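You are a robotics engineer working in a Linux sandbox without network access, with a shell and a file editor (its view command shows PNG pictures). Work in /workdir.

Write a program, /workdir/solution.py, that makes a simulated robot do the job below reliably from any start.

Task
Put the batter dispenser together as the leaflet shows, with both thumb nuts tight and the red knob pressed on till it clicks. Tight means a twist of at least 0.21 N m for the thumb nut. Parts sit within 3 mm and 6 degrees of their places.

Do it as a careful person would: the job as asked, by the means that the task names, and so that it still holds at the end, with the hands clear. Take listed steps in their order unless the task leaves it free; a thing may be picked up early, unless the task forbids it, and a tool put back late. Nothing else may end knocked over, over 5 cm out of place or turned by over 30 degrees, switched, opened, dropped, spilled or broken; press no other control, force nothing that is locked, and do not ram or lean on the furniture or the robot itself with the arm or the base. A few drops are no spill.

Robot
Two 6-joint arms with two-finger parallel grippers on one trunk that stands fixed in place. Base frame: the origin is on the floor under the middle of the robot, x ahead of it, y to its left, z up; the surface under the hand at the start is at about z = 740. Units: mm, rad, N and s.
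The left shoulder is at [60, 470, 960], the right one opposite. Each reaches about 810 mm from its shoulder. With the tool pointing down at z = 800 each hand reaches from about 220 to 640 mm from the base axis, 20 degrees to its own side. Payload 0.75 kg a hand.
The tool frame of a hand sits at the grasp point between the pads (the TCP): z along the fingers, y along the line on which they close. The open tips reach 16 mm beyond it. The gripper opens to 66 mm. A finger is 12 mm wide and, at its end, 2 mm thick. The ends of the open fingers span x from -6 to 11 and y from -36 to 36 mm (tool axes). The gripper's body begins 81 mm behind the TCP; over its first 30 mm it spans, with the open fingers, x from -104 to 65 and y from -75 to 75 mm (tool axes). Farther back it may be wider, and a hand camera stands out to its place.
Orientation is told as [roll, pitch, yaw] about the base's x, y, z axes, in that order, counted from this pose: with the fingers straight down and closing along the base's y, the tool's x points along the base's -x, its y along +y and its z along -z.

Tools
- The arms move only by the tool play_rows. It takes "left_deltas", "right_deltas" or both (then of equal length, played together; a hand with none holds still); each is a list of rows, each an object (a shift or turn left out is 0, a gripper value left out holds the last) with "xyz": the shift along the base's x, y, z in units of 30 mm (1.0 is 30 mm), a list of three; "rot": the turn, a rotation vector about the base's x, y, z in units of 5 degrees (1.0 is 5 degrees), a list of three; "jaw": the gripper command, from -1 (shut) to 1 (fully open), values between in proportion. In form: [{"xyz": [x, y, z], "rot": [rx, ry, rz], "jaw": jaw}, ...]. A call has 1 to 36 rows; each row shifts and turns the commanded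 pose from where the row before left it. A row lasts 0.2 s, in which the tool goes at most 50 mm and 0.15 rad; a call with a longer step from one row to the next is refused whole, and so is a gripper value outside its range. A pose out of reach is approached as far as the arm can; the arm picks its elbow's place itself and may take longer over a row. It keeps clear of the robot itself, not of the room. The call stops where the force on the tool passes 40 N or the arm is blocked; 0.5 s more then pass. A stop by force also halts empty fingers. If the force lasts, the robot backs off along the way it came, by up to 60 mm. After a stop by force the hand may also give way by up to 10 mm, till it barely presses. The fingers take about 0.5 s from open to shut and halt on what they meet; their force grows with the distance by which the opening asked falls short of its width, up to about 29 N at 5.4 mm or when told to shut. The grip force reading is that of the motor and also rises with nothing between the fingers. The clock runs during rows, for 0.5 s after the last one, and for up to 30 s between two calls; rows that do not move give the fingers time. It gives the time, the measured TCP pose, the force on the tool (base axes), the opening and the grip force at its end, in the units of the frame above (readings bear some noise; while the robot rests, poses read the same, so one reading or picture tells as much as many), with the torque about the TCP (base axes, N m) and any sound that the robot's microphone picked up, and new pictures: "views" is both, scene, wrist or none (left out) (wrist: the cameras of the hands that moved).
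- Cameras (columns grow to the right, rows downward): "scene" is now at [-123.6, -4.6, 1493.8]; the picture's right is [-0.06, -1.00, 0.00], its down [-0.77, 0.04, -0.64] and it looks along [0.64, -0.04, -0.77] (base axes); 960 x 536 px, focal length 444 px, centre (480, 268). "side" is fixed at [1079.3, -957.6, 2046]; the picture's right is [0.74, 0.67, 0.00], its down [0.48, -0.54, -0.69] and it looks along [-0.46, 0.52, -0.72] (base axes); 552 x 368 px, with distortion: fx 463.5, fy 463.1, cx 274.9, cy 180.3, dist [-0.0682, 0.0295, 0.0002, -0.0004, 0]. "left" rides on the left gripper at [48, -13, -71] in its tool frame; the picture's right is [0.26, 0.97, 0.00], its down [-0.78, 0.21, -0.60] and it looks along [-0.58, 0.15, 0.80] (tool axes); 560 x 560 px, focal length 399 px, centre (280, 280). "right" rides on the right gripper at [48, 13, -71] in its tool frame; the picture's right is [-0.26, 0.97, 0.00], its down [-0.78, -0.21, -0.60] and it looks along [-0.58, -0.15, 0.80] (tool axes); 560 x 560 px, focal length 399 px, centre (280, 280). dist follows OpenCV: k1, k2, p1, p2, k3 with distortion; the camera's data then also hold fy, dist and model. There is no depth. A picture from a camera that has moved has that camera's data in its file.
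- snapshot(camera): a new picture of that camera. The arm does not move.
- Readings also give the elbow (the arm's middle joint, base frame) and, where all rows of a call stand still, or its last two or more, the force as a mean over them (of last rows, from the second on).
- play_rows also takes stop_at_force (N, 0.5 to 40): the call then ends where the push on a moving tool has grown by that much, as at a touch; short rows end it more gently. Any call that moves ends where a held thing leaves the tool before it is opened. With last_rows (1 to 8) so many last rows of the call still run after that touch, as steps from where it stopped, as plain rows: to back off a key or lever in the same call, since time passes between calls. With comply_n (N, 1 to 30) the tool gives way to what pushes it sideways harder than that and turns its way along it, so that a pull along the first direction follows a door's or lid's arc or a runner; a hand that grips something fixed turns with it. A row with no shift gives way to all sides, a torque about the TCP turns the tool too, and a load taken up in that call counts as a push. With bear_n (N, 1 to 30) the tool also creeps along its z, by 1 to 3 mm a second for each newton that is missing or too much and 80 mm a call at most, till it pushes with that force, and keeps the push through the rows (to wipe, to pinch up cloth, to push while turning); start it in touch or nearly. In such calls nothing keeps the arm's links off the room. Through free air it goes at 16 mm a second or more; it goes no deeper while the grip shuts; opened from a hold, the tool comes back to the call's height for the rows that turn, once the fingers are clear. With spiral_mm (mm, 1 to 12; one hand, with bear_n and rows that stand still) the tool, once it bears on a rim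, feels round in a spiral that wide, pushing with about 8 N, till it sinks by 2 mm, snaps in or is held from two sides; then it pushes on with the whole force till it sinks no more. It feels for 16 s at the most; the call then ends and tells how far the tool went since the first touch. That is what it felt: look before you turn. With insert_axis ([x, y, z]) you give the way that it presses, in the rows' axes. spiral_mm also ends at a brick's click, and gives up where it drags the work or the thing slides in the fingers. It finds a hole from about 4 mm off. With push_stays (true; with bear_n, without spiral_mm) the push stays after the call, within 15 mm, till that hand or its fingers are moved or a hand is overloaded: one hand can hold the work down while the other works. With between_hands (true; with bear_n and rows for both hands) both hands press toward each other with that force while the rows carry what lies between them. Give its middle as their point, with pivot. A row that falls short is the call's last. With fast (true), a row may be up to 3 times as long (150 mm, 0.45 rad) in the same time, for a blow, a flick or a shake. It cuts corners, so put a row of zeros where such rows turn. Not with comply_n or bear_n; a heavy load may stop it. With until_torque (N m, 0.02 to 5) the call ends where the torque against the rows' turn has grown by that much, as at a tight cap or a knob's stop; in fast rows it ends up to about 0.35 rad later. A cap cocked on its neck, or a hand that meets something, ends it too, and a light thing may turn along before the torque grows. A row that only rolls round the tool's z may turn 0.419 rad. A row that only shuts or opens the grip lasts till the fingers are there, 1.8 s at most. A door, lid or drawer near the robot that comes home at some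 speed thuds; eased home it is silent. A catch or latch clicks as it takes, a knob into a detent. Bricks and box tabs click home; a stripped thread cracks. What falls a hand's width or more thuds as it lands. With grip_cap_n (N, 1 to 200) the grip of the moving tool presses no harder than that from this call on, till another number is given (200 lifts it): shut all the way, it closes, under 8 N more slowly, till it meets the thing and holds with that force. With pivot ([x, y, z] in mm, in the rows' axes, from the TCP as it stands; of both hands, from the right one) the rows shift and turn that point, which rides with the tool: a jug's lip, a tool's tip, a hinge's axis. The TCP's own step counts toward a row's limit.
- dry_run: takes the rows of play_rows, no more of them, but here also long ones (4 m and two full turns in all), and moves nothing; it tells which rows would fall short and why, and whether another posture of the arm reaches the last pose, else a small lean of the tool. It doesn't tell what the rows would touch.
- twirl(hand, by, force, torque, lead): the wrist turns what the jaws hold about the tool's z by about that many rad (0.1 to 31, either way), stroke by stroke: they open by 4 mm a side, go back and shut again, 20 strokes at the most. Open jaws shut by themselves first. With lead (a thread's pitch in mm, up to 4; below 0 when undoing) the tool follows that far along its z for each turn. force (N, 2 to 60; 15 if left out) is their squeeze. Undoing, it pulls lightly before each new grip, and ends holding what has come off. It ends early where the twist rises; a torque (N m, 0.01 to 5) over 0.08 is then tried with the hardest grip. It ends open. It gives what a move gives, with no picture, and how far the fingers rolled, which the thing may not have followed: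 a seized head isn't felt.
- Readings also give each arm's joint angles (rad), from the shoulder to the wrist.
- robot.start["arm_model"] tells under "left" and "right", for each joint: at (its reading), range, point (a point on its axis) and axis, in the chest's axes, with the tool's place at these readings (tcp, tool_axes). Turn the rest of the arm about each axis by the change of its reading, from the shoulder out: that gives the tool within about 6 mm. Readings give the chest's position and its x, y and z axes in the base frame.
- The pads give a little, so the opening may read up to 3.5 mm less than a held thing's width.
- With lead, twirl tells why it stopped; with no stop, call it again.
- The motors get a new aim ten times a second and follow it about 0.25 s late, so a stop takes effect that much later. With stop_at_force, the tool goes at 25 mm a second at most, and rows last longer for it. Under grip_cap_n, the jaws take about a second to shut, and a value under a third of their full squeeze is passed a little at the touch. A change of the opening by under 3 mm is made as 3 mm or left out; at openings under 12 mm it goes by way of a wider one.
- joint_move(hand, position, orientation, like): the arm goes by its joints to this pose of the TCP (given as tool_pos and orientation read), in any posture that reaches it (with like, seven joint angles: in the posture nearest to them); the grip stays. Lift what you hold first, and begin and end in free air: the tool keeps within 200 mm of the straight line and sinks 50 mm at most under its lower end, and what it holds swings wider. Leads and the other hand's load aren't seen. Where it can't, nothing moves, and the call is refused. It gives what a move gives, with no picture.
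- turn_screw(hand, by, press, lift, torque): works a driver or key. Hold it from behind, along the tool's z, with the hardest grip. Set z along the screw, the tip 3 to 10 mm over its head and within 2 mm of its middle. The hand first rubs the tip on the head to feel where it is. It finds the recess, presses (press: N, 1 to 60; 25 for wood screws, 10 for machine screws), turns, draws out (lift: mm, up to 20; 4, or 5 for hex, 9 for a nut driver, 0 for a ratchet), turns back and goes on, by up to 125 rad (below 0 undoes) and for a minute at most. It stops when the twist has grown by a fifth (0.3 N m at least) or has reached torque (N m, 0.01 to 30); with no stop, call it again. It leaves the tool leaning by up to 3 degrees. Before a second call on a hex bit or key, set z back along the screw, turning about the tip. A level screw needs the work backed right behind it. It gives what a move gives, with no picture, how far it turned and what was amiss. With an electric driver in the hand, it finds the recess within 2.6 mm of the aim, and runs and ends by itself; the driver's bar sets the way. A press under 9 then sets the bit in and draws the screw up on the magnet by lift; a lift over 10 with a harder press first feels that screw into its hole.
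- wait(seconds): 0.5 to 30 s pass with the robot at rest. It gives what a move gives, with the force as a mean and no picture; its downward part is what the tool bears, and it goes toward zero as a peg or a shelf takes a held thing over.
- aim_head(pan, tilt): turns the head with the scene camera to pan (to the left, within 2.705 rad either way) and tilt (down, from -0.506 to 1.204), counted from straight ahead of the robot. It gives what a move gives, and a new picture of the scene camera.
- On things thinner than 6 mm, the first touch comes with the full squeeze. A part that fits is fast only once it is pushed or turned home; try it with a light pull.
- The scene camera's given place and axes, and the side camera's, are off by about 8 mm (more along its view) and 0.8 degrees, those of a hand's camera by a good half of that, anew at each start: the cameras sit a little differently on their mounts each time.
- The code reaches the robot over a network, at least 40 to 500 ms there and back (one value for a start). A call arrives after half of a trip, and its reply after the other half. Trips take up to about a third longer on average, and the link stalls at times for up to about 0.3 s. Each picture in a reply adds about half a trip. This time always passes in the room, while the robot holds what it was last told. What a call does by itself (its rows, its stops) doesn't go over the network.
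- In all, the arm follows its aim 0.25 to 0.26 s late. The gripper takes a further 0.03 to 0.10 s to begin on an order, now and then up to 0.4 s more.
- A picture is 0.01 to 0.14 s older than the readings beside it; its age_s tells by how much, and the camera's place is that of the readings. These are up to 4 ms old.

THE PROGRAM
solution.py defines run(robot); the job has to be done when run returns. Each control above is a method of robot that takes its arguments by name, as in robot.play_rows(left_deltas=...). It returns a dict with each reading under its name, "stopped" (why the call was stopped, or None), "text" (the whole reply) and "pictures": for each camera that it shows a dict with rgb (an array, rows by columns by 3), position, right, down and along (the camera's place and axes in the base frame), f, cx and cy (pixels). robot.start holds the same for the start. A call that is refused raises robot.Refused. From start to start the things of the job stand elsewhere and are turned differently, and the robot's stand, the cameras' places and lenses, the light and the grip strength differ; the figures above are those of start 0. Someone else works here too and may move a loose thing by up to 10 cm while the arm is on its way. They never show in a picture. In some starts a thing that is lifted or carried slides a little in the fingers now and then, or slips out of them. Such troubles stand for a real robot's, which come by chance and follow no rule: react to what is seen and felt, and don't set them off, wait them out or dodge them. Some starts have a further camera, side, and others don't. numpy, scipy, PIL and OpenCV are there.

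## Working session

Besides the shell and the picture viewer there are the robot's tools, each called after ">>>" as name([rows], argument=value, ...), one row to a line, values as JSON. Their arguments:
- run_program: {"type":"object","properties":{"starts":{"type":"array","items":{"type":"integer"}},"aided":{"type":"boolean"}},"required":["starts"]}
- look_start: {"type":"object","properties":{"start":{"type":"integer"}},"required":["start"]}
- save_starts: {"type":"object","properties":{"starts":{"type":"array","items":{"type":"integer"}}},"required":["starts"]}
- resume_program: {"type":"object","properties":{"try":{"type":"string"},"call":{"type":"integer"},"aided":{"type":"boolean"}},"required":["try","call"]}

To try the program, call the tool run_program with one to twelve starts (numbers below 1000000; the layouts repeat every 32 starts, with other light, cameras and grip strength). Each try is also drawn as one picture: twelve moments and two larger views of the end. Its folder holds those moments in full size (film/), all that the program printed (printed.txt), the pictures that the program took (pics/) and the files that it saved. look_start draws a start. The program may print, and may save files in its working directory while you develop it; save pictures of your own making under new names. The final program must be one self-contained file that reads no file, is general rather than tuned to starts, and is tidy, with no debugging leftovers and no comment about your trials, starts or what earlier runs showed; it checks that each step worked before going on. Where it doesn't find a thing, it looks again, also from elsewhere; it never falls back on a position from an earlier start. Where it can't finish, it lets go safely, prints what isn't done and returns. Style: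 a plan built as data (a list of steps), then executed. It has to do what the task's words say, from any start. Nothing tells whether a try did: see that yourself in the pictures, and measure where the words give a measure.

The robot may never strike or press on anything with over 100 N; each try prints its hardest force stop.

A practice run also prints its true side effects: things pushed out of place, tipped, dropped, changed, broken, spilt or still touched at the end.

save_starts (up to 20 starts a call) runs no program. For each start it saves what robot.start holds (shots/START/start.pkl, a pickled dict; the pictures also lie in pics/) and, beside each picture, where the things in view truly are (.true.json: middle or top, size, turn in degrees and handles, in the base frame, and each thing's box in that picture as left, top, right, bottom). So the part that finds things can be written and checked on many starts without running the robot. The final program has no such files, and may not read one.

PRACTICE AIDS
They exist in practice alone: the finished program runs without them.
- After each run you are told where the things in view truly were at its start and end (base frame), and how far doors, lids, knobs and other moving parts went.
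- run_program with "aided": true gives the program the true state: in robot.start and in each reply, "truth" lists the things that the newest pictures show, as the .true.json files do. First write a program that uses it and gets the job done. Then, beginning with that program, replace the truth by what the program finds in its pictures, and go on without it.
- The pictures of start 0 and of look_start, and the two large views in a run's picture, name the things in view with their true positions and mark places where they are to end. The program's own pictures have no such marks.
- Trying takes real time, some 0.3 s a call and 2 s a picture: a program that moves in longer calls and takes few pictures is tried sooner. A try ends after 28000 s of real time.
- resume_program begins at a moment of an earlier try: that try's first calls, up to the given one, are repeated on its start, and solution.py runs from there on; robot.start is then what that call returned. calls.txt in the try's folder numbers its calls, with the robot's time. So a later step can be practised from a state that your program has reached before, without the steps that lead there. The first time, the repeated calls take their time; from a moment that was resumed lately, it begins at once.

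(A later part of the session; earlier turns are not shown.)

>>> run_program(starts=[0,2,5,7,10,14,18,21,26,29,30,31])

```text
start 0: the program ran to its end; ended at 135 s after 58 calls; force stops 0; side effects: none; picture: runs/031_start0/film.png
truly, at the start (base frame, mm): dispenser base middle [470.0, -31.0, 759.0], turned 127.0 degrees; drip catcher middle [387.0, 275.0, 759.0], turned -148.0 degrees; square post middle [530.0, -195.0, 829.0], turned -90.0 degrees; square post middle [530.0, -270.0, 829.0], turned -90.0 degrees; batter funnel middle [505.0, 185.0, 800.0], turned -90.0 degrees; valve rod middle [435.0, -270.0, 815.0], turned -90.0 degrees; coil spring middle [270.0, -338.0, 747.0], turned 139.0 degrees; portion ring middle [457.0, -326.0, 753.0], turned -40.0 degrees; bridge bar middle [335.0, -17.0, 751.0], turned -90.0 degrees; thumb nut middle [271.0, 40.0, 748.0], turned -58.0 degrees; thumb nut middle [400.0, 150.0, 756.0], turned 156.0 degrees; lift knob middle [263.0, -66.0, 751.0], turned 173.0 degrees; number ball middle [315.0, 365.0, 762.0], turned -90.0 degrees; batter dispenser leaflet middle [691.0, -25.0, 873.0], turned -90.0 degrees; number ball middle [370.0, 392.0, 762.0], turned -90.0 degrees; number ball middle [315.0, 420.0, 762.0], turned -90.0 degrees
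truly, at the end (base frame, mm): dispenser base middle [470.0, -31.0, 759.0], turned 127.0 degrees; drip catcher middle [387.0, 275.0, 759.0], turned -148.0 degrees; square post middle [530.0, -195.0, 829.0], turned -90.0 degrees; square post middle [530.0, -270.0, 829.0], turned -90.0 degrees; batter funnel middle [505.0, 185.0, 800.0], turned -90.0 degrees; valve rod middle [435.0, -270.0, 815.0], turned -90.0 degrees; coil spring middle [270.0, -338.0, 747.0], turned 139.0 degrees; portion ring middle [457.0, -326.0, 753.0], turned -40.0 degrees; bridge bar middle [335.0, -17.0, 751.0], turned -90.0 degrees; thumb nut middle [271.0, 40.0, 748.0], turned -58.0 degrees; thumb nut middle [400.0, 150.0, 756.0], turned 156.0 degrees; lift knob middle [263.0, -66.0, 751.0], turned 173.0 degrees; number ball middle [315.0, 420.0, 762.0], turned -90.0 degrees; number ball middle [315.0, 365.0, 762.0], turned -90.0 degrees; number ball middle [315.0, 475.0, 762.0], turned -90.0 degrees; number ball middle [370.0, 392.0, 762.0], turned -90.0 degrees
26
calls 58 cpu 2

start 2: the program ran to its end; ended at 147 s after 58 calls; force stops 0; side effects: none; picture: runs/031_start2/film.png
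truly, at the start (base frame, mm): dispenser base middle [512.0, -32.0, 759.0], turned -17.0 degrees; drip catcher middle [389.0, 302.0, 753.0], turned 178.0 degrees; square post middle [580.0, -195.0, 829.0], turned -90.0 degrees; square post middle [580.0, -270.0, 829.0], turned -90.0 degrees; batter funnel middle [555.0, 185.0, 800.0], turned -90.0 degrees; valve rod middle [485.0, -270.0, 815.0], turned -90.0 degrees; coil spring middle [512.0, -336.0, 747.0], turned 0.0 degrees; portion ring middle [303.0, -74.0, 749.0], turned 41.0 degrees; bridge bar middle [360.0, -25.0, 754.0], turned -90.0 degrees; thumb nut middle [315.0, 237.0, 751.0], turned -40.0 degrees; thumb nut middle [381.0, -172.0, 756.0], turned -77.0 degrees; lift knob middle [306.0, -306.0, 751.0], turned 37.0 degrees; batter dispenser leaflet middle [741.0, -25.0, 873.0], turned -90.0 degrees; number ball middle [365.0, 420.0, 762.0], turned -90.0 degrees
truly, at the end (base frame, mm): dispenser base middle [512.0, -32.0, 759.0], turned -17.0 degrees; drip catcher middle [389.0, 302.0, 753.0], turned 178.0 degrees; square post middle [580.0, -195.0, 829.0], turned -90.0 degrees; square post middle [580.0, -270.0, 829.0], turned -90.0 degrees; batter funnel middle [555.0, 185.0, 800.0], turned -90.0 degrees; valve rod middle [485.0, -270.0, 815.0], turned -90.0 degrees; coil spring middle [512.0, -336.0, 747.0], turned 0.0 degrees; portion ring middle [303.0, -74.0, 749.0], turned 41.0 degrees; bridge bar middle [360.0, -25.0, 754.0], turned -90.0 degrees; thumb nut middle [315.0, 237.0, 751.0], turned -40.0 degrees; thumb nut middle [381.0, -172.0, 756.0], turned -77.0 degrees; lift knob middle [306.0, -306.0, 751.0], turned 37.0 degrees; hand wheel middle [360.0, 630.0, 765.0], turned -90.0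 degrees; upper globe half middle [560.0, 405.0, 785.0], turned -90.0 degrees; draw globe base middle [490.0, 630.0, 752.0], turned -90.0 degrees
26
calls 58 cpu 2

start 5: the program ran to its end; ended at 136 s after 58 calls; force stops 0; side effects: none; picture: runs/031_start5/film.png
truly, at the start (base frame, mm): dispenser base middle [476.0, -35.0, 759.0], turned -87.0 degrees; drip catcher middle [452.0, 313.0, 757.0], turned -108.0 degrees; square post middle [580.0, -195.0, 829.0], turned -90.0 degrees; square post middle [580.0, -270.0, 829.0], turned -90.0 degrees; batter funnel middle [555.0, 185.0, 800.0], turned -90.0 degrees; valve rod middle [485.0, -270.0, 815.0], turned -90.0 degrees; coil spring middle [442.0, -260.0, 763.0], turned 146.0 degrees; portion ring middle [330.0, -327.0, 753.0], turned -9.0 degrees; bridge bar middle [362.0, -17.0, 754.0], turned -90.0 degrees; thumb nut middle [306.0, -3.0, 748.0], turned 13.0 degrees; thumb nut middle [427.0, 107.0, 756.0], turned -107.0 degrees; batter dispenser leaflet middle [741.0, -15.0, 873.0], turned -90.0 degrees
truly, at the end (base frame, mm): dispenser base middle [476.0, -35.0, 759.0], turned -87.0 degrees; drip catcher middle [452.0, 313.0, 757.0], turned -108.0 degrees; square post middle [580.0, -195.0, 829.0], turned -90.0 degrees; square post middle [580.0, -270.0, 829.0], turned -90.0 degrees; batter funnel middle [555.0, 185.0, 800.0], turned -90.0 degrees; valve rod middle [485.0, -270.0, 815.0], turned -90.0 degrees; coil spring middle [442.0, -260.0, 763.0], turned 146.0 degrees; portion ring middle [330.0, -327.0, 753.0], turned -9.0 degrees; bridge bar middle [362.0, -17.0, 754.0], turned -90.0 degrees; thumb nut middle [306.0, -3.0, 748.0], turned 13.0 degrees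; thumb nut middle [427.0, 107.0, 756.0], turned -107.0 degrees; lift knob middle [317.0, -169.0, 757.0], turned 154.0 degrees; hand wheel middle [360.0, 630.0, 765.0], turned -90.0 degrees; upper globe half middle [560.0, 405.0, 785.0], turned -90.0 degrees; draw globe base middle [490.0, 630.0, 752.0], turned -90.0 degrees
26
calls 58 cpu 2

start 7: the program ran to its end; ended at 131 s after 58 calls; force stops 0; side effects: none; picture: runs/031_start7/film.png
truly, at the start (base frame, mm): dispenser base middle [390.0, 75.0, 759.0], turned -90.0 degrees; drip catcher middle [281.0, 394.0, 753.0], turned 6.0 degrees; square post middle [480.0, -95.0, 829.0], turned -90.0 degrees; square post middle [480.0, -170.0, 829.0], turned -90.0 degrees; batter funnel middle [455.0, 285.0, 800.0], turned -90.0 degrees; valve rod middle [385.0, -170.0, 815.0], turned -90.0 degrees; coil spring middle [486.0, 22.0, 755.0], turned -69.0 degrees; portion ring middle [327.0, -116.0, 757.0], turned -120.0 degrees; bridge bar middle [278.0, 77.0, 754.0], turned -95.0 degrees; thumb nut middle [330.0, 257.0, 756.0], turned 100.0 degrees; thumb nut middle [487.0, 132.0, 748.0], turned 127.0 degrees; lift knob middle [215.0, -197.0, 756.0], turned -67.0 degrees; batter dispenser leaflet middle [637.0, 57.0, 873.0], turned -90.0 degrees
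truly, at the end (base frame, mm): dispenser base middle [390.0, 75.0, 759.0], turned -90.0 degrees; drip catcher middle [281.0, 394.0, 753.0], turned 6.0 degrees; square post middle [480.0, -95.0, 829.0], turned -90.0 degrees; square post middle [480.0, -170.0, 829.0], turned -90.0 degrees; batter funnel middle [455.0, 285.0, 800.0], turned -90.0 degrees; valve rod middle [385.0, -170.0, 815.0], turned -90.0 degrees; coil spring middle [486.0, 22.0, 755.0], turned -69.0 degrees; portion ring middle [327.0, -116.0, 757.0], turned -120.0 degrees; bridge bar middle [278.0, 77.0, 754.0], turned -95.0 degrees; thumb nut middle [330.0, 257.0, 756.0], turned 100.0 degrees; thumb nut middle [487.0, 132.0, 748.0], turned 127.0 degrees; lift knob middle [215.0, -197.0, 756.0], turned -67.0 degrees; number ball middle [265.0, 465.0, 762.0], turned -90.0 degrees; number ball middle [265.0, 520.0, 762.0], turned -90.0 degrees; number ball middle [320.0, 548.0, 762.0], turned -90.0 degrees; number ball middle [265.0, 575.0, 762.0], turned -90.0 degrees
26
calls 58 cpu 2

start 10: the program ran to its end; ended at 142 s after 58 calls; force stops 0; side effects: none; picture: runs/031_start10/film.png
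truly, at the start (base frame, mm): dispenser base middle [495.0, -89.0, 759.0], turned 170.0 degrees; drip catcher middle [416.0, 255.0, 753.0], turned -8.0 degrees; square post middle [580.0, -245.0, 829.0], turned -90.0 degrees; square post middle [580.0, -320.0, 829.0], turned -90.0 degrees; batter funnel middle [506.0, 141.0, 800.0], turned 171.0 degrees; valve rod middle [485.0, -320.0, 815.0], turned -90.0 degrees; coil spring middle [311.0, -278.0, 755.0], turned -154.0 degrees; portion ring middle [663.0, -344.0, 749.0], turned -26.0 degrees; bridge bar middle [355.0, -73.0, 754.0], turned -94.0 degrees; thumb nut middle [474.0, 34.0, 748.0], turned -130.0 degrees; thumb nut middle [332.0, 66.0, 756.0], turned -146.0 degrees; lift knob middle [436.0, -256.0, 759.0], turned 20.0 degrees; number ball middle [365.0, 315.0, 762.0], turned -90.0 degrees; number ball middle [420.0, 342.0, 762.0], turned -90.0 degrees; number ball middle [365.0, 370.0, 762.0], turned -90.0 degrees
truly, at the end (base frame, mm): dispenser base middle [495.0, -89.0, 759.0], turned 170.0 degrees; drip catcher middle [416.0, 255.0, 753.0], turned -8.0 degrees; square post middle [580.0, -245.0, 829.0], turned -90.0 degrees; square post middle [580.0, -320.0, 829.0], turned -90.0 degrees; batter funnel middle [506.0, 141.0, 800.0], turned 171.0 degrees; valve rod middle [485.0, -320.0, 815.0], turned -90.0 degrees; coil spring middle [311.0, -278.0, 755.0], turned -154.0 degrees; portion ring middle [663.0, -344.0, 749.0], turned -26.0 degrees; bridge bar middle [355.0, -73.0, 754.0], turned -94.0 degrees; thumb nut middle [474.0, 34.0, 748.0], turned -130.0 degrees; thumb nut middle [332.0, 66.0, 756.0], turned -146.0 degrees; lift knob middle [436.0, -256.0, 759.0], turned 20.0 degrees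; number ball middle [365.0, 425.0, 762.0], turned -90.0 degrees; number ball middle [365.0, 370.0, 762.0], turned -90.0 degrees; number ball middle [365.0, 315.0, 762.0], turned -90.0 degrees; number ball middle [420.0, 397.0, 762.0], turned -90.0 degrees
26
calls 58 cpu 2

start 14: the program ran to its end; ended at 151 s after 58 calls; force stops 0; side effects: none; picture: runs/031_start14/film.png
truly, at the start (base frame, mm): dispenser base middle [512.0, 87.0, 759.0], turned -138.0 degrees; drip catcher middle [395.0, 301.0, 761.0], turned -101.0 degrees; square post middle [580.0, -95.0, 829.0], turned -90.0 degrees; square post middle [580.0, -170.0, 829.0], turned -90.0 degrees; batter funnel middle [555.0, 331.0, 800.0], turned -99.0 degrees; valve rod middle [485.0, -170.0, 815.0], turned -90.0 degrees; coil spring middle [524.0, -214.0, 763.0], turned 78.0 degrees; portion ring middle [518.0, -42.0, 754.0], turned 169.0 degrees; bridge bar middle [332.0, 68.0, 750.0], turned -90.0 degrees; thumb nut middle [331.0, 296.0, 756.0], turned -99.0 degrees; thumb nut middle [422.0, 228.0, 756.0], turned -25.0 degrees; lift knob middle [302.0, -121.0, 751.0], turned -11.0 degrees; number ball middle [365.0, 465.0, 762.0], turned -90.0 degrees
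truly, at the end (base frame, mm): dispenser base middle [512.0, 87.0, 759.0], turned -138.0 degrees; drip catcher middle [395.0, 301.0, 761.0], turned -101.0 degrees; square post middle [580.0, -95.0, 829.0], turned -90.0 degrees; square post middle [580.0, -170.0, 829.0], turned -90.0 degrees; batter funnel middle [555.0, 331.0, 800.0], turned -99.0 degrees; valve rod middle [485.0, -170.0, 815.0], turned -90.0 degrees; coil spring middle [524.0, -214.0, 763.0], turned 78.0 degrees; portion ring middle [518.0, -42.0, 754.0], turned 169.0 degrees; bridge bar middle [332.0, 68.0, 750.0], turned -90.0 degrees; thumb nut middle [331.0, 296.0, 756.0], turned -99.0 degrees; thumb nut middle [422.0, 228.0, 756.0], turned -25.0 degrees; lift knob middle [302.0, -121.0, 751.0], turned -11.0 degrees; number ball middle [365.0, 465.0, 762.0], turned -90.0 degrees; number ball middle [365.0, 520.0, 762.0], turned -90.0 degrees; number ball middle [420.0, 492.0, 762.0], turned -90.0 degrees; number ball middle [365.0, 575.0, 762.0], turned -90.0 degrees
26
calls 58 cpu 2

start 18: the program ran to its end; ended at 150 s after 58 calls; force stops 0; side effects: none; picture: runs/031_start18/film.png
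truly, at the start (base frame, mm): dispenser base middle [403.0, 22.0, 759.0], turned -88.0 degrees; drip catcher middle [263.0, 335.0, 757.0], turned 35.0 degrees; square post middle [530.0, -145.0, 829.0], turned -90.0 degrees; square post middle [530.0, -220.0, 829.0], turned -90.0 degrees; batter funnel middle [505.0, 235.0, 800.0], turned -90.0 degrees; valve rod middle [435.0, -220.0, 815.0], turned -90.0 degrees; coil spring middle [532.0, 99.0, 755.0], turned 176.0 degrees; portion ring middle [642.0, -257.0, 749.0], turned -33.0 degrees; bridge bar middle [287.0, 20.0, 753.0], turned -81.0 degrees; thumb nut middle [383.0, 181.0, 756.0], turned -63.0 degrees; thumb nut middle [247.0, 251.0, 748.0], turned -119.0 degrees; lift knob middle [277.0, -167.0, 759.0], turned 73.0 degrees; number ball middle [315.0, 415.0, 762.0], turned -90.0 degrees; number ball middle [370.0, 443.0, 762.0], turned -90.0 degrees; upper globe half middle [510.0, 455.0, 785.0], turned -90.0 degrees; number ball middle [315.0, 470.0, 762.0], turned -90.0 degrees
truly, at the end (base frame, mm): dispenser base middle [403.0, 22.0, 759.0], turned -88.0 degrees; drip catcher middle [263.0, 335.0, 757.0], turned 35.0 degrees; square post middle [530.0, -145.0, 829.0], turned -90.0 degrees; square post middle [530.0, -220.0, 829.0], turned -90.0 degrees; batter funnel middle [505.0, 235.0, 800.0], turned -90.0 degrees; valve rod middle [435.0, -220.0, 815.0], turned -90.0 degrees; coil spring middle [532.0, 99.0, 755.0], turned 176.0 degrees; portion ring middle [642.0, -257.0, 749.0], turned -33.0 degrees; bridge bar middle [287.0, 20.0, 753.0], turned -81.0 degrees; thumb nut middle [383.0, 181.0, 756.0], turned -63.0 degrees; thumb nut middle [247.0, 251.0, 748.0], turned -119.0 degrees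; lift knob middle [277.0, -167.0, 759.0], turned 73.0 degrees; number ball middle [315.0, 415.0, 762.0], turned -90.0 degrees; number ball middle [315.0, 470.0, 762.0], turned -90.0 degrees; number ball middle [370.0, 443.0, 762.0], turned -90.0 degrees; number ball middle [315.0, 525.0, 762.0], turned -90.0 degrees
26
calls 58 cpu 2

start 21: the program ran to its end; ended at 143 s after 58 calls; force stops 0; side effects: none; picture: runs/031_start21/film.png
truly, at the start (base frame, mm): dispenser base middle [453.0, 119.0, 759.0], turned -85.0 degrees; drip catcher middle [265.0, 394.0, 759.0], turned 86.0 degrees; square post middle [530.0, -45.0, 829.0], turned -90.0 degrees; square post middle [530.0, -120.0, 829.0], turned -90.0 degrees; batter funnel middle [505.0, 335.0, 800.0], turned -90.0 degrees; valve rod middle [435.0, -120.0, 815.0], turned -90.0 degrees; coil spring middle [544.0, 145.0, 755.0], turned -154.0 degrees; portion ring middle [343.0, -50.0, 757.0], turned -80.0 degrees; bridge bar middle [310.0, 132.0, 754.0], turned -92.0 degrees; thumb nut middle [249.0, 69.0, 748.0], turned -122.0 degrees; thumb nut middle [416.0, 283.0, 756.0], turned -105.0 degrees; lift knob middle [322.0, -178.0, 756.0], turned 91.0 degrees; batter dispenser leaflet middle [691.0, 125.0, 873.0], turned -90.0 degrees; number ball middle [370.0, 542.0, 762.0], turned -90.0 degrees
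truly, at the end (base frame, mm): dispenser base middle [453.0, 119.0, 759.0], turned -85.0 degrees; square post middle [530.0, -45.0, 829.0], turned -90.0 degrees; square post middle [530.0, -120.0, 829.0], turned -90.0 degrees; batter funnel middle [505.0, 335.0, 800.0], turned -90.0 degrees; valve rod middle [435.0, -120.0, 815.0], turned -90.0 degrees; coil spring middle [544.0, 145.0, 755.0], turned -154.0 degrees; portion ring middle [343.0, -50.0, 757.0], turned -80.0 degrees; bridge bar middle [310.0, 132.0, 754.0], turned -92.0 degrees; thumb nut middle [249.0, 69.0, 748.0], turned -122.0 degrees; thumb nut middle [416.0, 283.0, 756.0], turned -105.0 degrees; lift knob middle [322.0, -178.0, 756.0], turned 91.0 degrees; number ball middle [315.0, 570.0, 762.0], turned -90.0 degrees; number ball middle [370.0, 597.0, 762.0], turned -90.0 degrees; number ball middle [315.0, 625.0, 762.0], turned -90.0 degrees; upper globe half middle [510.0, 555.0, 785.0], turned -90.0 degrees
26
calls 58 cpu 2

start 26: the program ran to its end; ended at 136 s after 58 calls; force stops 0; side effects: none; picture: runs/031_start26/film.png
truly, at the start (base frame, mm): dispenser base middle [426.0, -27.0, 759.0], turned -98.0 degrees; drip catcher middle [346.0, 285.0, 757.0], turned 86.0 degrees; square post middle [480.0, -195.0, 829.0], turned -90.0 degrees; square post middle [480.0, -270.0, 829.0], turned -90.0 degrees; batter funnel middle [455.0, 185.0, 800.0], turned -90.0 degrees; valve rod middle [385.0, -270.0, 815.0], turned -90.0 degrees; coil spring middle [318.0, -250.0, 763.0], turned 2.0 degrees; portion ring middle [332.0, 112.0, 757.0], turned 150.0 degrees; bridge bar middle [302.0, -21.0, 744.0], turned -81.0 degrees; thumb nut middle [303.0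, 215.0, 756.0], turned 174.0 degrees; thumb nut middle [386.0, -225.0, 756.0], turned -3.0 degrees; batter dispenser leaflet middle [639.0, -45.0, 873.0], turned -90.0 degrees
truly, at the end (base frame, mm): dispenser base middle [426.0, -27.0, 759.0], turned -98.0 degrees; drip catcher middle [346.0, 285.0, 757.0], turned 86.0 degrees; square post middle [480.0, -195.0, 829.0], turned -90.0 degrees; square post middle [480.0, -270.0, 829.0], turned -90.0 degrees; batter funnel middle [455.0, 185.0, 800.0], turned -90.0 degrees; valve rod middle [385.0, -270.0, 815.0], turned -90.0 degrees; coil spring middle [318.0, -250.0, 763.0], turned 2.0 degrees; portion ring middle [332.0, 112.0, 757.0], turned 150.0 degrees; bridge bar middle [302.0, -21.0, 744.0], turned -81.0 degrees; thumb nut middle [303.0, 215.0, 756.0], turned 174.0 degrees; thumb nut middle [386.0, -225.0, 756.0], turned -3.0 degrees; number ball middle [265.0, 475.0, 762.0], turned -90.0 degrees; upper globe half middle [460.0, 405.0, 785.0], turned -90.0 degrees; draw globe base middle [390.0, 630.0, 752.0], turned -90.0 degrees
26
calls 58 cpu 2

start 29: the program ran to its end; ended at 152 s after 58 calls; force stops 0; side effects: none; picture: runs/031_start29/film.png
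truly, at the start (base frame, mm): dispenser base middle [440.0, -75.0, 759.0], turned -90.0 degrees; drip catcher middle [369.0, 72.0, 761.0], turned 45.0 degrees; square post middle [530.0, -245.0, 829.0], turned -90.0 degrees; square post middle [530.0, -320.0, 829.0], turned -90.0 degrees; batter funnel middle [480.0, 168.0, 800.0], turned 90.0 degrees; valve rod middle [435.0, -320.0, 815.0], turned -90.0 degrees; coil spring middle [485.0, -217.0, 763.0], turned 49.0 degrees; portion ring middle [393.0, -375.0, 754.0], turned 35.0 degrees; bridge bar middle [343.0, -77.0, 749.0], turned -86.0 degrees; thumb nut middle [362.0, 180.0, 756.0], turned 132.0 degrees; thumb nut middle [390.0, 250.0, 748.0], turned -57.0 degrees; lift knob middle [545.0, -26.0, 751.0], turned 138.0 degrees; number ball middle [315.0, 315.0, 762.0], turned -90.0 degrees; number ball middle [370.0, 342.0, 762.0], turned -90.0 degrees; number ball middle [315.0, 370.0, 762.0], turned -90.0 degrees; upper globe half middle [510.0, 355.0, 785.0], turned -90.0 degrees
truly, at the end (base frame, mm): dispenser base middle [440.0, -75.0, 759.0], turned -90.0 degrees; drip catcher middle [369.0, 72.0, 761.0], turned 45.0 degrees; square post middle [530.0, -245.0, 829.0], turned -90.0 degrees; square post middle [530.0, -320.0, 829.0], turned -90.0 degrees; batter funnel middle [480.0, 168.0, 800.0], turned 90.0 degrees; valve rod middle [435.0, -320.0, 815.0], turned -90.0 degrees; coil spring middle [485.0, -217.0, 763.0], turned 49.0 degrees; portion ring middle [393.0, -375.0, 754.0], turned 35.0 degrees; bridge bar middle [343.0, -77.0, 749.0], turned -86.0 degrees; thumb nut middle [362.0, 180.0, 756.0], turned 132.0 degrees; thumb nut middle [390.0, 250.0, 748.0], turned -57.0 degrees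; lift knob middle [545.0, -26.0, 751.0], turned 138.0 degrees; number ball middle [315.0, 425.0, 762.0], turned -90.0 degrees; number ball middle [315.0, 370.0, 762.0], turned -90.0 degrees; number ball middle [370.0, 397.0, 762.0], turned -90.0 degrees; number ball middle [315.0, 315.0, 762.0], turned -90.0 degrees
26
calls 58 cpu 2

start 30: the program ran to its end; ended at 150 s after 58 calls; force stops 0; side effects: none; picture: runs/031_start30/film.png
truly, at the start (base frame, mm): dispenser base middle [458.0, -90.0, 759.0], turned -139.0 degrees; drip catcher middle [403.0, 110.0, 761.0], turned 16.0 degrees; square post middle [530.0, -245.0, 829.0], turned -90.0 degrees; square post middle [530.0, -320.0, 829.0], turned -90.0 degrees; batter funnel middle [505.0, 135.0, 800.0], turned -90.0 degrees; valve rod middle [435.0, -320.0, 815.0], turned -90.0 degrees; coil spring middle [324.0, 42.0, 755.0], turned 70.0 degrees; portion ring middle [263.0, -77.0, 749.0], turned -174.0 degrees; bridge bar middle [310.0, -75.0, 754.0], turned -90.0 degrees; thumb nut middle [289.0, 234.0, 754.0], turned -4.0 degrees; thumb nut middle [265.0, 92.0, 751.0], turned -111.0 degrees; lift knob middle [490.0, -293.0, 759.0], turned -84.0 degrees; batter dispenser leaflet middle [691.0, -122.0, 873.0], turned -90.0 degrees; number ball middle [315.0, 315.0, 762.0], turned -90.0 degrees; number ball middle [370.0, 342.0, 762.0], turned -90.0 degrees; number ball middle [315.0, 370.0, 762.0], turned -90.0 degrees
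truly, at the end (base frame, mm): dispenser base middle [458.0, -90.0, 759.0], turned -139.0 degrees; drip catcher middle [403.0, 110.0, 761.0], turned 16.0 degrees; square post middle [530.0, -245.0, 829.0], turned -90.0 degrees; square post middle [530.0, -320.0, 829.0], turned -90.0 degrees; batter funnel middle [505.0, 135.0, 800.0], turned -90.0 degrees; valve rod middle [435.0, -320.0, 815.0], turned -90.0 degrees; coil spring middle [324.0, 42.0, 755.0], turned 70.0 degrees; portion ring middle [263.0, -77.0, 749.0], turned -174.0 degrees; bridge bar middle [310.0, -75.0, 754.0], turned -90.0 degrees; thumb nut middle [289.0, 234.0, 754.0], turned -4.0 degrees; thumb nut middle [265.0, 92.0, 751.0], turned -111.0 degrees; lift knob middle [490.0, -293.0, 759.0], turned -84.0 degrees; number ball middle [315.0, 425.0, 762.0], turned -90.0 degrees; number ball middle [315.0, 370.0, 762.0], turned -90.0 degrees; number ball middle [370.0, 397.0, 762.0], turned -90.0 degrees; number ball middle [315.0, 315.0, 762.0], turned -90.0 degrees
26
calls 58 cpu 2

start 31: the program ran to its end; ended at 134 s after 59 calls; force stops 0; side effects: none; picture: runs/031_start31/film.png
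truly, at the start (base frame, mm): dispenser base middle [469.0, -27.0, 759.0], turned -84.0 degrees; drip catcher middle [258.0, 111.0, 758.0], turned -177.0 degrees; square post middle [530.0, -195.0, 829.0], turned -90.0 degrees; square post middle [530.0, -270.0, 829.0], turned -90.0 degrees; batter funnel middle [467.0, 216.0, 800.0], turned -161.0 degrees; valve rod middle [435.0, -270.0, 815.0], turned -90.0 degrees; coil spring middle [377.0, -69.0, 755.0], turned 96.0 degrees; bridge bar middle [310.0, -25.0, 754.0], turned -90.0 degrees; thumb nut middle [369.0, 4.0, 748.0], turned -74.0 degrees; thumb nut middle [251.0, 177.0, 748.0], turned 63.0 degrees; lift knob middle [504.0, -323.0, 757.0], turned -60.0 degrees; number ball middle [315.0, 365.0, 762.0], turned -90.0 degrees; number ball middle [370.0, 392.0, 762.0], turned -90.0 degrees
truly, at the end (base frame, mm): dispenser base middle [469.0, -27.0, 759.0], turned -84.0 degrees; drip catcher middle [258.0, 111.0, 758.0], turned -177.0 degrees; square post middle [530.0, -195.0, 829.0], turned -90.0 degrees; square post middle [530.0, -270.0, 829.0], turned -90.0 degrees; batter funnel middle [467.0, 216.0, 800.0], turned -161.0 degrees; valve rod middle [435.0, -270.0, 815.0], turned -90.0 degrees; coil spring middle [377.0, -69.0, 755.0], turned 96.0 degrees; portion ring middle [253.0, -68.0, 749.0], turned 174.0 degrees; bridge bar middle [310.0, -25.0, 754.0], turned -90.0 degrees; thumb nut middle [369.0, 4.0, 748.0], turned -74.0 degrees; thumb nut middle [251.0, 177.0, 748.0], turned 63.0 degrees; lift knob middle [504.0, -323.0, 757.0], turned -60.0 degrees; number ball middle [315.0, 420.0, 762.0], turned -90.0 degrees; number ball middle [315.0, 365.0, 762.0], turned -90.0 degrees; number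 ball middle [315.0, 475.0, 762.0], turned -90.0 degrees; number ball middle [370.0, 392.0, 762.0], turned -90.0 degrees
26
calls 59 cpu 2
```

```bash
cd /workdir; ls; wc -l src/*.py dev/tail.py; cat mk.sh; cat src/10_base.py src/20_shape.py
```

```text
dev
last.sh
mk.sh
pics
runs
shots
solution.py
src
start0
tmp
  162 src/10_base.py
  139 src/20_shape.py
   70 src/25_parts.py
  134 src/30_view.py
  196 src/32_fit.py
   56 src/35_calib.py
  168 src/40_arm.py
   90 src/50_room.py
  102 src/55_kinds.py
  126 src/60_cell.py
  112 src/65_eyes.py
  142 src/70_skills.py
  177 src/80_build.py
   76 dev/tail.py
 1750 total
cat src/*.py dev/tail.py $1 > solution.py
"""Puts the batter dispenser together with two soft, uncalibrated arms.

The program first calibrates both arms from their hand cameras' pictures. It
then finds every part by fitting a model of its edges to those pictures, and
works through PLAN. Lengths are mm; a pose is a 4 x 4 matrix.
"""
from copy import copy
from functools import cached_property
from itertools import product
from typing import NamedTuple

import cv2
import numpy as np
from scipy import ndimage
from scipy.spatial import cKDTree
from scipy.spatial.transform import Rotation

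HANDS = ("left", "right")
TABLE = 740.0
DOWN = np.diag([-1.0, 1.0, -1.0])
UP = np.array([0.0, 0.0, 1.0])
norm = np.linalg.norm


class Trouble(Exception):
    """A step did not go as it should."""


# ---------------------------------------------------------------- geometry

def frame(p=(0, 0, 0), R=None):
    """Pose(s) from position(s) and rotation(s)."""
    p = np.asarray(p, float)
    R = np.eye(3) if R is None else R
    T = np.zeros(np.broadcast_shapes(p.shape[:-1], R.shape[:-2]) + (4, 4))
    T[..., :3, :3], T[..., :3, 3], T[..., 3, 3] = R, p, 1
    return T


def inverse(T):
    R = np.swapaxes(T[..., :3, :3], -1, -2)
    return frame(-(R @ T[..., :3, 3:])[..., 0], R)


def carry(T, points):
    """The points, given in the frame(s) T, in T's parent frame."""
    points = np.asarray(points, float)
    if points.ndim == 1:
        return T[..., :3, :3] @ points + T[..., :3, 3]
    return points @ np.swapaxes(T[..., :3, :3], -1, -2) + T[..., None, :3, 3]


def about(axis, angle):
    """Rotation(s) by angle (rad) about the axis 0, 1 or 2."""
    c, s = np.cos(angle), np.sin(angle)
    R = np.zeros(np.shape(angle) + (3, 3))
    i, j = (axis + 1) % 3, (axis + 2) % 3
    R[..., axis, axis] = 1
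    R[..., i, i], R[..., i, j], R[..., j, i], R[..., j, j] = c, -s, s, c
    return R


def spin(degrees):
    return about(2, np.radians(degrees))


def turn(degrees):
    """Rotation from a rotation vector in degrees."""
    return cv2.Rodrigues(np.radians(np.asarray(degrees, float)))[0]


def turn_of(R):
    return np.degrees(Rotation.from_matrix(R).as_rotvec())


def unit(v):
    return v / (norm(v, axis=-1, keepdims=True) + 1e-12)


def nudge(T, x):
    """T shifted by x[:3] and turned by x[3:] about its own origin, in the parent's axes."""
    return frame(T[:3, 3] + x[:3], turn(x[3:]) @ T[:3, :3])


def gap(A, B):
    """The nudge that takes B to A."""
    return np.r_[A[:3, 3] - B[:3, 3], turn_of(A[:3, :3] @ B[:3, :3].T)]


def raised(T, dz):
    return frame([0, 0, dz]) @ T


def pointing(heading, lean=0.0):
    """Tool axes with the fingers down, their tips leaning by `lean` toward `heading`."""
    return spin(heading) @ about(1, -np.radians(lean)) @ DOWN


def tilt_of(T):
    return np.degrees(np.arccos(np.clip(T[2, 2], -1, 1)))


def yaw_of(T):
    return np.degrees(np.arctan2(T[1, 0], T[0, 0]))


def grid(*axes):
    """Every combination of the given values, one to a row."""
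    return np.stack(np.meshgrid(*axes, indexing="ij"), -1).reshape(-1, len(axes)).astype(float)


def read_pose(reply, hand):
    R = Rotation.from_euler("xyz", reply[hand + "_orientation"]).as_matrix()
    return frame(reply[hand + "_tool_pos"], R @ DOWN)


class Links:
    """An arm's kinematics as the motors read them, with the elbow up."""

    LOW = np.array([-2.0, -1.2, 0.5, -1.7, 0.3, -2.8])
    HIGH = np.array([2.0, 1.17, 2.7, 1.7, 2.1, 2.8])

    def __init__(self, start, hand):
        model = start["arm_model"][hand]
        shoulder, elbow, wrist = np.array(model["point"])[[1, 3, 5]]
        self.shoulder = shoulder + start["chest position"]
        self.upper, self.fore = norm(elbow - shoulder), norm(wrist - elbow)
        self.hand = norm(model["tcp"] - wrist)
        out = unit((wrist - shoulder)[:2]) @ (elbow - shoulder)[:2]
        self.bend = np.arctan2(out, (elbow - shoulder)[2]) - model["at"][1]

    def chain(self, q):
        """Tool pose, elbow, wrist and the forearm's axes."""
        plane = about(2, q[..., 0])
        elbow = self.shoulder + self.upper * (plane @ about(1, q[..., 1] + self.bend))[..., 2]
        fore = plane @ about(1, q[..., 1] + q[..., 2])
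        wrist = elbow + self.fore * fore[..., 2]
        R = fore @ about(2, q[..., 3]) @ about(1, q[..., 4]) @ about(2, q[..., 5])
        return frame(wrist + self.hand * R[..., 2], R), elbow, wrist, fore

    def pose(self, q):
        return self.chain(np.asarray(q, float))[0]

    def joints(self, T):
        """Joint angles for the pose(s); NaN where out of reach."""
        w = T[..., :3, 3] - self.hand * T[..., :3, 2] - self.shoulder
        out, high = np.hypot(w[..., 0], w[..., 1]), w[..., 2]
        a, b = self.upper, self.fore
        with np.errstate(invalid="ignore"):
            fold = np.arccos((out ** 2 + high ** 2 - a * a - b * b) / (2 * a * b))
        q1 = np.arctan2(w[..., 1], w[..., 0])
        q2 = np.arctan2(out, high) - np.arctan2(b * np.sin(fold), a + b * np.cos(fold)) - self.bend
        q3 = fold + self.bend
        M = np.swapaxes(about(2, q1) @ about(1, q2 + q3), -1, -2) @ T[..., :3, :3]
        return np.stack([q1, q2, q3, np.arctan2(M[..., 1, 2], M[..., 0, 2]),
                         np.arccos(np.clip(M[..., 2, 2], -1, 1)),
                         np.arctan2(M[..., 2, 1], -M[..., 2, 0])], -1)

    def room(self, q):
        """How far (rad) the joints are inside their limits; negative where they are not."""
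        return np.nan_to_num(np.minimum(q - self.LOW, self.HIGH - q).min(-1), nan=-1)

# ---------------------------------------------------------------- shapes

class Shape:
    """A rigid thing made of boxes and turned profiles, with its foot at z = 0."""

    def __init__(self, colour=None):
        self.colour = colour
        self.lines, self.circles, self.cones, self.boxes = [], [], [], []
        self.skin = np.zeros((0, 3))

    def loop(self, x, y, z, half_x, half_y):
        """Draws a level rectangle."""
        corners = [(x + a * half_x, y + b * half_y, z) for a, b in [(-1, -1), (1, -1), (1, 1), (-1, 1)]]
        self.lines += list(zip(corners, corners[1:] + corners[:1]))
        return self

    def circle(self, x, y, z, radius):
        """Draws a level circle."""
        self.circles.append((x, y, z, radius, 0, 1, 0, -1))
        return self

    def box(self, x, y, z0, z1, half_x, half_y, foot=True):
        self.loop(x, y, z1, half_x, half_y)
        if foot:
            self.loop(x, y, z0, half_x, half_y)
            self.lines += [(corner, corner[:2] + (z1,)) for corner, _ in self.lines[-4:]]
        low, high = np.array([x - half_x, y - half_y, z0]), np.array([x + half_x, y + half_y, z1])
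        self.boxes.append((low, high))
        points = grid(*[np.linspace(a, b, int((b - a) / 4) + 2) for a, b in zip(low, high)])
        self.skin = np.vstack([self.skin, points[((points == low) | (points == high)).any(1)]])
        return self

    def lathe(self, profile, x=0, y=0, hidden=()):
        """Adds a turned profile of (radius, height) points; the `hidden` ones show no crease."""
        profile = np.array(profile, float)
        normals = unit(np.diff(profile, axis=0))[:, ::-1] * [1, -1]
        for i, (radius, z) in enumerate(profile):
            before, after = normals[max(i - 1, 0)], normals[min(i, len(normals) - 1)]
            if radius == 0 or i in hidden:
                continue
            if 0 < i < len(normals) and before @ after > 0.85:
                self.circles.append((x, y, z, radius, *before, *after))
            else:
                self.circle(x, y, z, radius)
        for a, b in zip(profile, profile[1:]):
            self.cones.append((x, y, *a, *b))
            for radius, z in np.linspace(a, b, int(norm(b - a) / 4) + 2):
                angle = np.linspace(0, 2 * np.pi, int(radius * 1.5) + 4, endpoint=False)
                ring = np.c_[x + radius * np.cos(angle), y + radius * np.sin(angle), z + 0 * angle]
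                self.skin = np.vstack([self.skin, ring])
        return self

    def plus(self, other, offset):
        """A new shape: this one and the other, shifted by `offset`."""
        both, (dx, dy, dz) = Shape(self.colour), offset
        both.lines = self.lines + [np.add(line, offset) for line in other.lines]
        both.boxes = self.boxes + [np.add(box, offset) for box in other.boxes]
        both.circles = self.circles + [(x + dx, y + dy, z + dz, *rest) for x, y, z, *rest in other.circles]
        both.cones = self.cones + [np.add(cone, (dx, dy, 0, dz, 0, dz)) for cone in other.cones]
        both.skin = np.vstack([self.skin, other.skin + offset])
        return both

    @cached_property
    def middle(self):
        return (self.skin.min(0) + self.skin.max(0)) / 2

    @cached_property
    def radius(self):
        return norm(self.skin - self.middle, axis=1).max()

    @cached_property
    def radius_flat(self):
        return abs(self.skin[:, 1]).max()

    @cached_property
    def corners(self):
        """A thinned-out skin."""
        return self.skin[np.unique(np.round(self.skin / 9), axis=0, return_index=True)[1]]

    @cached_property
    def length(self):
        """About how long its edges are in all."""
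        return (sum(norm(np.subtract(a, b)) for a, b in self.lines) + sum(6.3 * c[3] for c in self.circles)
                + sum(2 * abs(c[5] - c[3]) for c in self.cones))

    def outline(self, eye, step):
        """Points on the edges that can be seen from `eye`, and the edges' directions there."""
        lines = list(self.lines)
        for x, y, r0, z0, r1, z1 in self.cones:
            if z0 != z1:
                reach = (r0 + (r1 - r0) * (eye[2] - z0) / (z1 - z0)) / (np.hypot(eye[0] - x, eye[1] - y) + 1e-6)
                for side in (-1, 1) if abs(reach) < 1 else ():
                    angle = np.arctan2(eye[1] - y, eye[0] - x) + side * np.arccos(reach)
                    c, s = np.cos(angle), np.sin(angle)
                    lines.append([(x + r0 * c, y + r0 * s, z0), (x + r1 * c, y + r1 * s, z1)])
        points, ways = [], []
        for a, b in np.array(lines, float).reshape(-1, 2, 3):
            n = max(1, round(norm(b - a) / step))
            points.append(a + (np.arange(n)[:, None] + 0.5) / n * (b - a))
            ways.append(np.tile(unit(b - a), (n, 1)))
        for x, y, z, radius, r0, z0, r1, z1 in self.circles:
            angle = np.linspace(0, 2 * np.pi, max(8, round(2 * np.pi * radius / step)), endpoint=False)
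            out = np.c_[np.cos(angle), np.sin(angle), 0 * angle]
            ring = (x, y, z) + radius * out
            across, above = ((eye - ring) * out).sum(1), eye[2] - z
            rim = (across * r0 + above * z0) * (across * r1 + above * z1) < 0
            points.append(ring[rim])
            ways.append(np.cross(UP, out[rim]))
        points, ways = np.vstack(points), np.vstack(ways)
        seen = ~self.hides(points, eye) & (norm(np.cross(ways, unit(eye - points)), axis=1) > 0.2)
        return points[seen], ways[seen]

    def hides(self, points, eye):
        """Which of the points this shape hides from `eye`."""
        far = norm(eye - points, axis=1)
        way = (eye - points) / far[:, None]
        hit = np.zeros(len(points), bool)
        with np.errstate(all="ignore"):
            for low, high in self.boxes:
                a, b = (low + 0.1 - points) / way, (high - 0.1 - points) / way
                enter, leave = np.minimum(a, b).max(1), np.maximum(a, b).min(1)
                hit |= (leave > enter) & (leave > 0) & (enter < far)
            for x, y, r0, z0, r1, z1 in self.cones:
                flat = points[:, :2] - (x, y)
                if z0 == z1:
                    t = (z0 - points[:, 2]) / way[:, 2]
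                    radius = norm(flat + t[:, None] * way[:, :2], axis=1)
                    hit |= (t > 0.5) & (t < far) & ((radius - r0) * (radius - r1) < 0)
                    continue
                slope = (r1 - r0) / (z1 - z0)
                radius = r0 + slope * (points[:, 2] - z0)
                a = (way[:, :2] ** 2).sum(1) - (slope * way[:, 2]) ** 2
                b = (flat * way[:, :2]).sum(1) - radius * slope * way[:, 2]
                root = np.sqrt(b * b - a * ((flat ** 2).sum(1) - radius ** 2))
                for t in ((root - b) / a, (-root - b) / a):
                    z = points[:, 2] + t * way[:, 2]
                    hit |= (t > 0.5) & (t < far) & ((z - z0) * (z - z1) < 0)
        return hit
```

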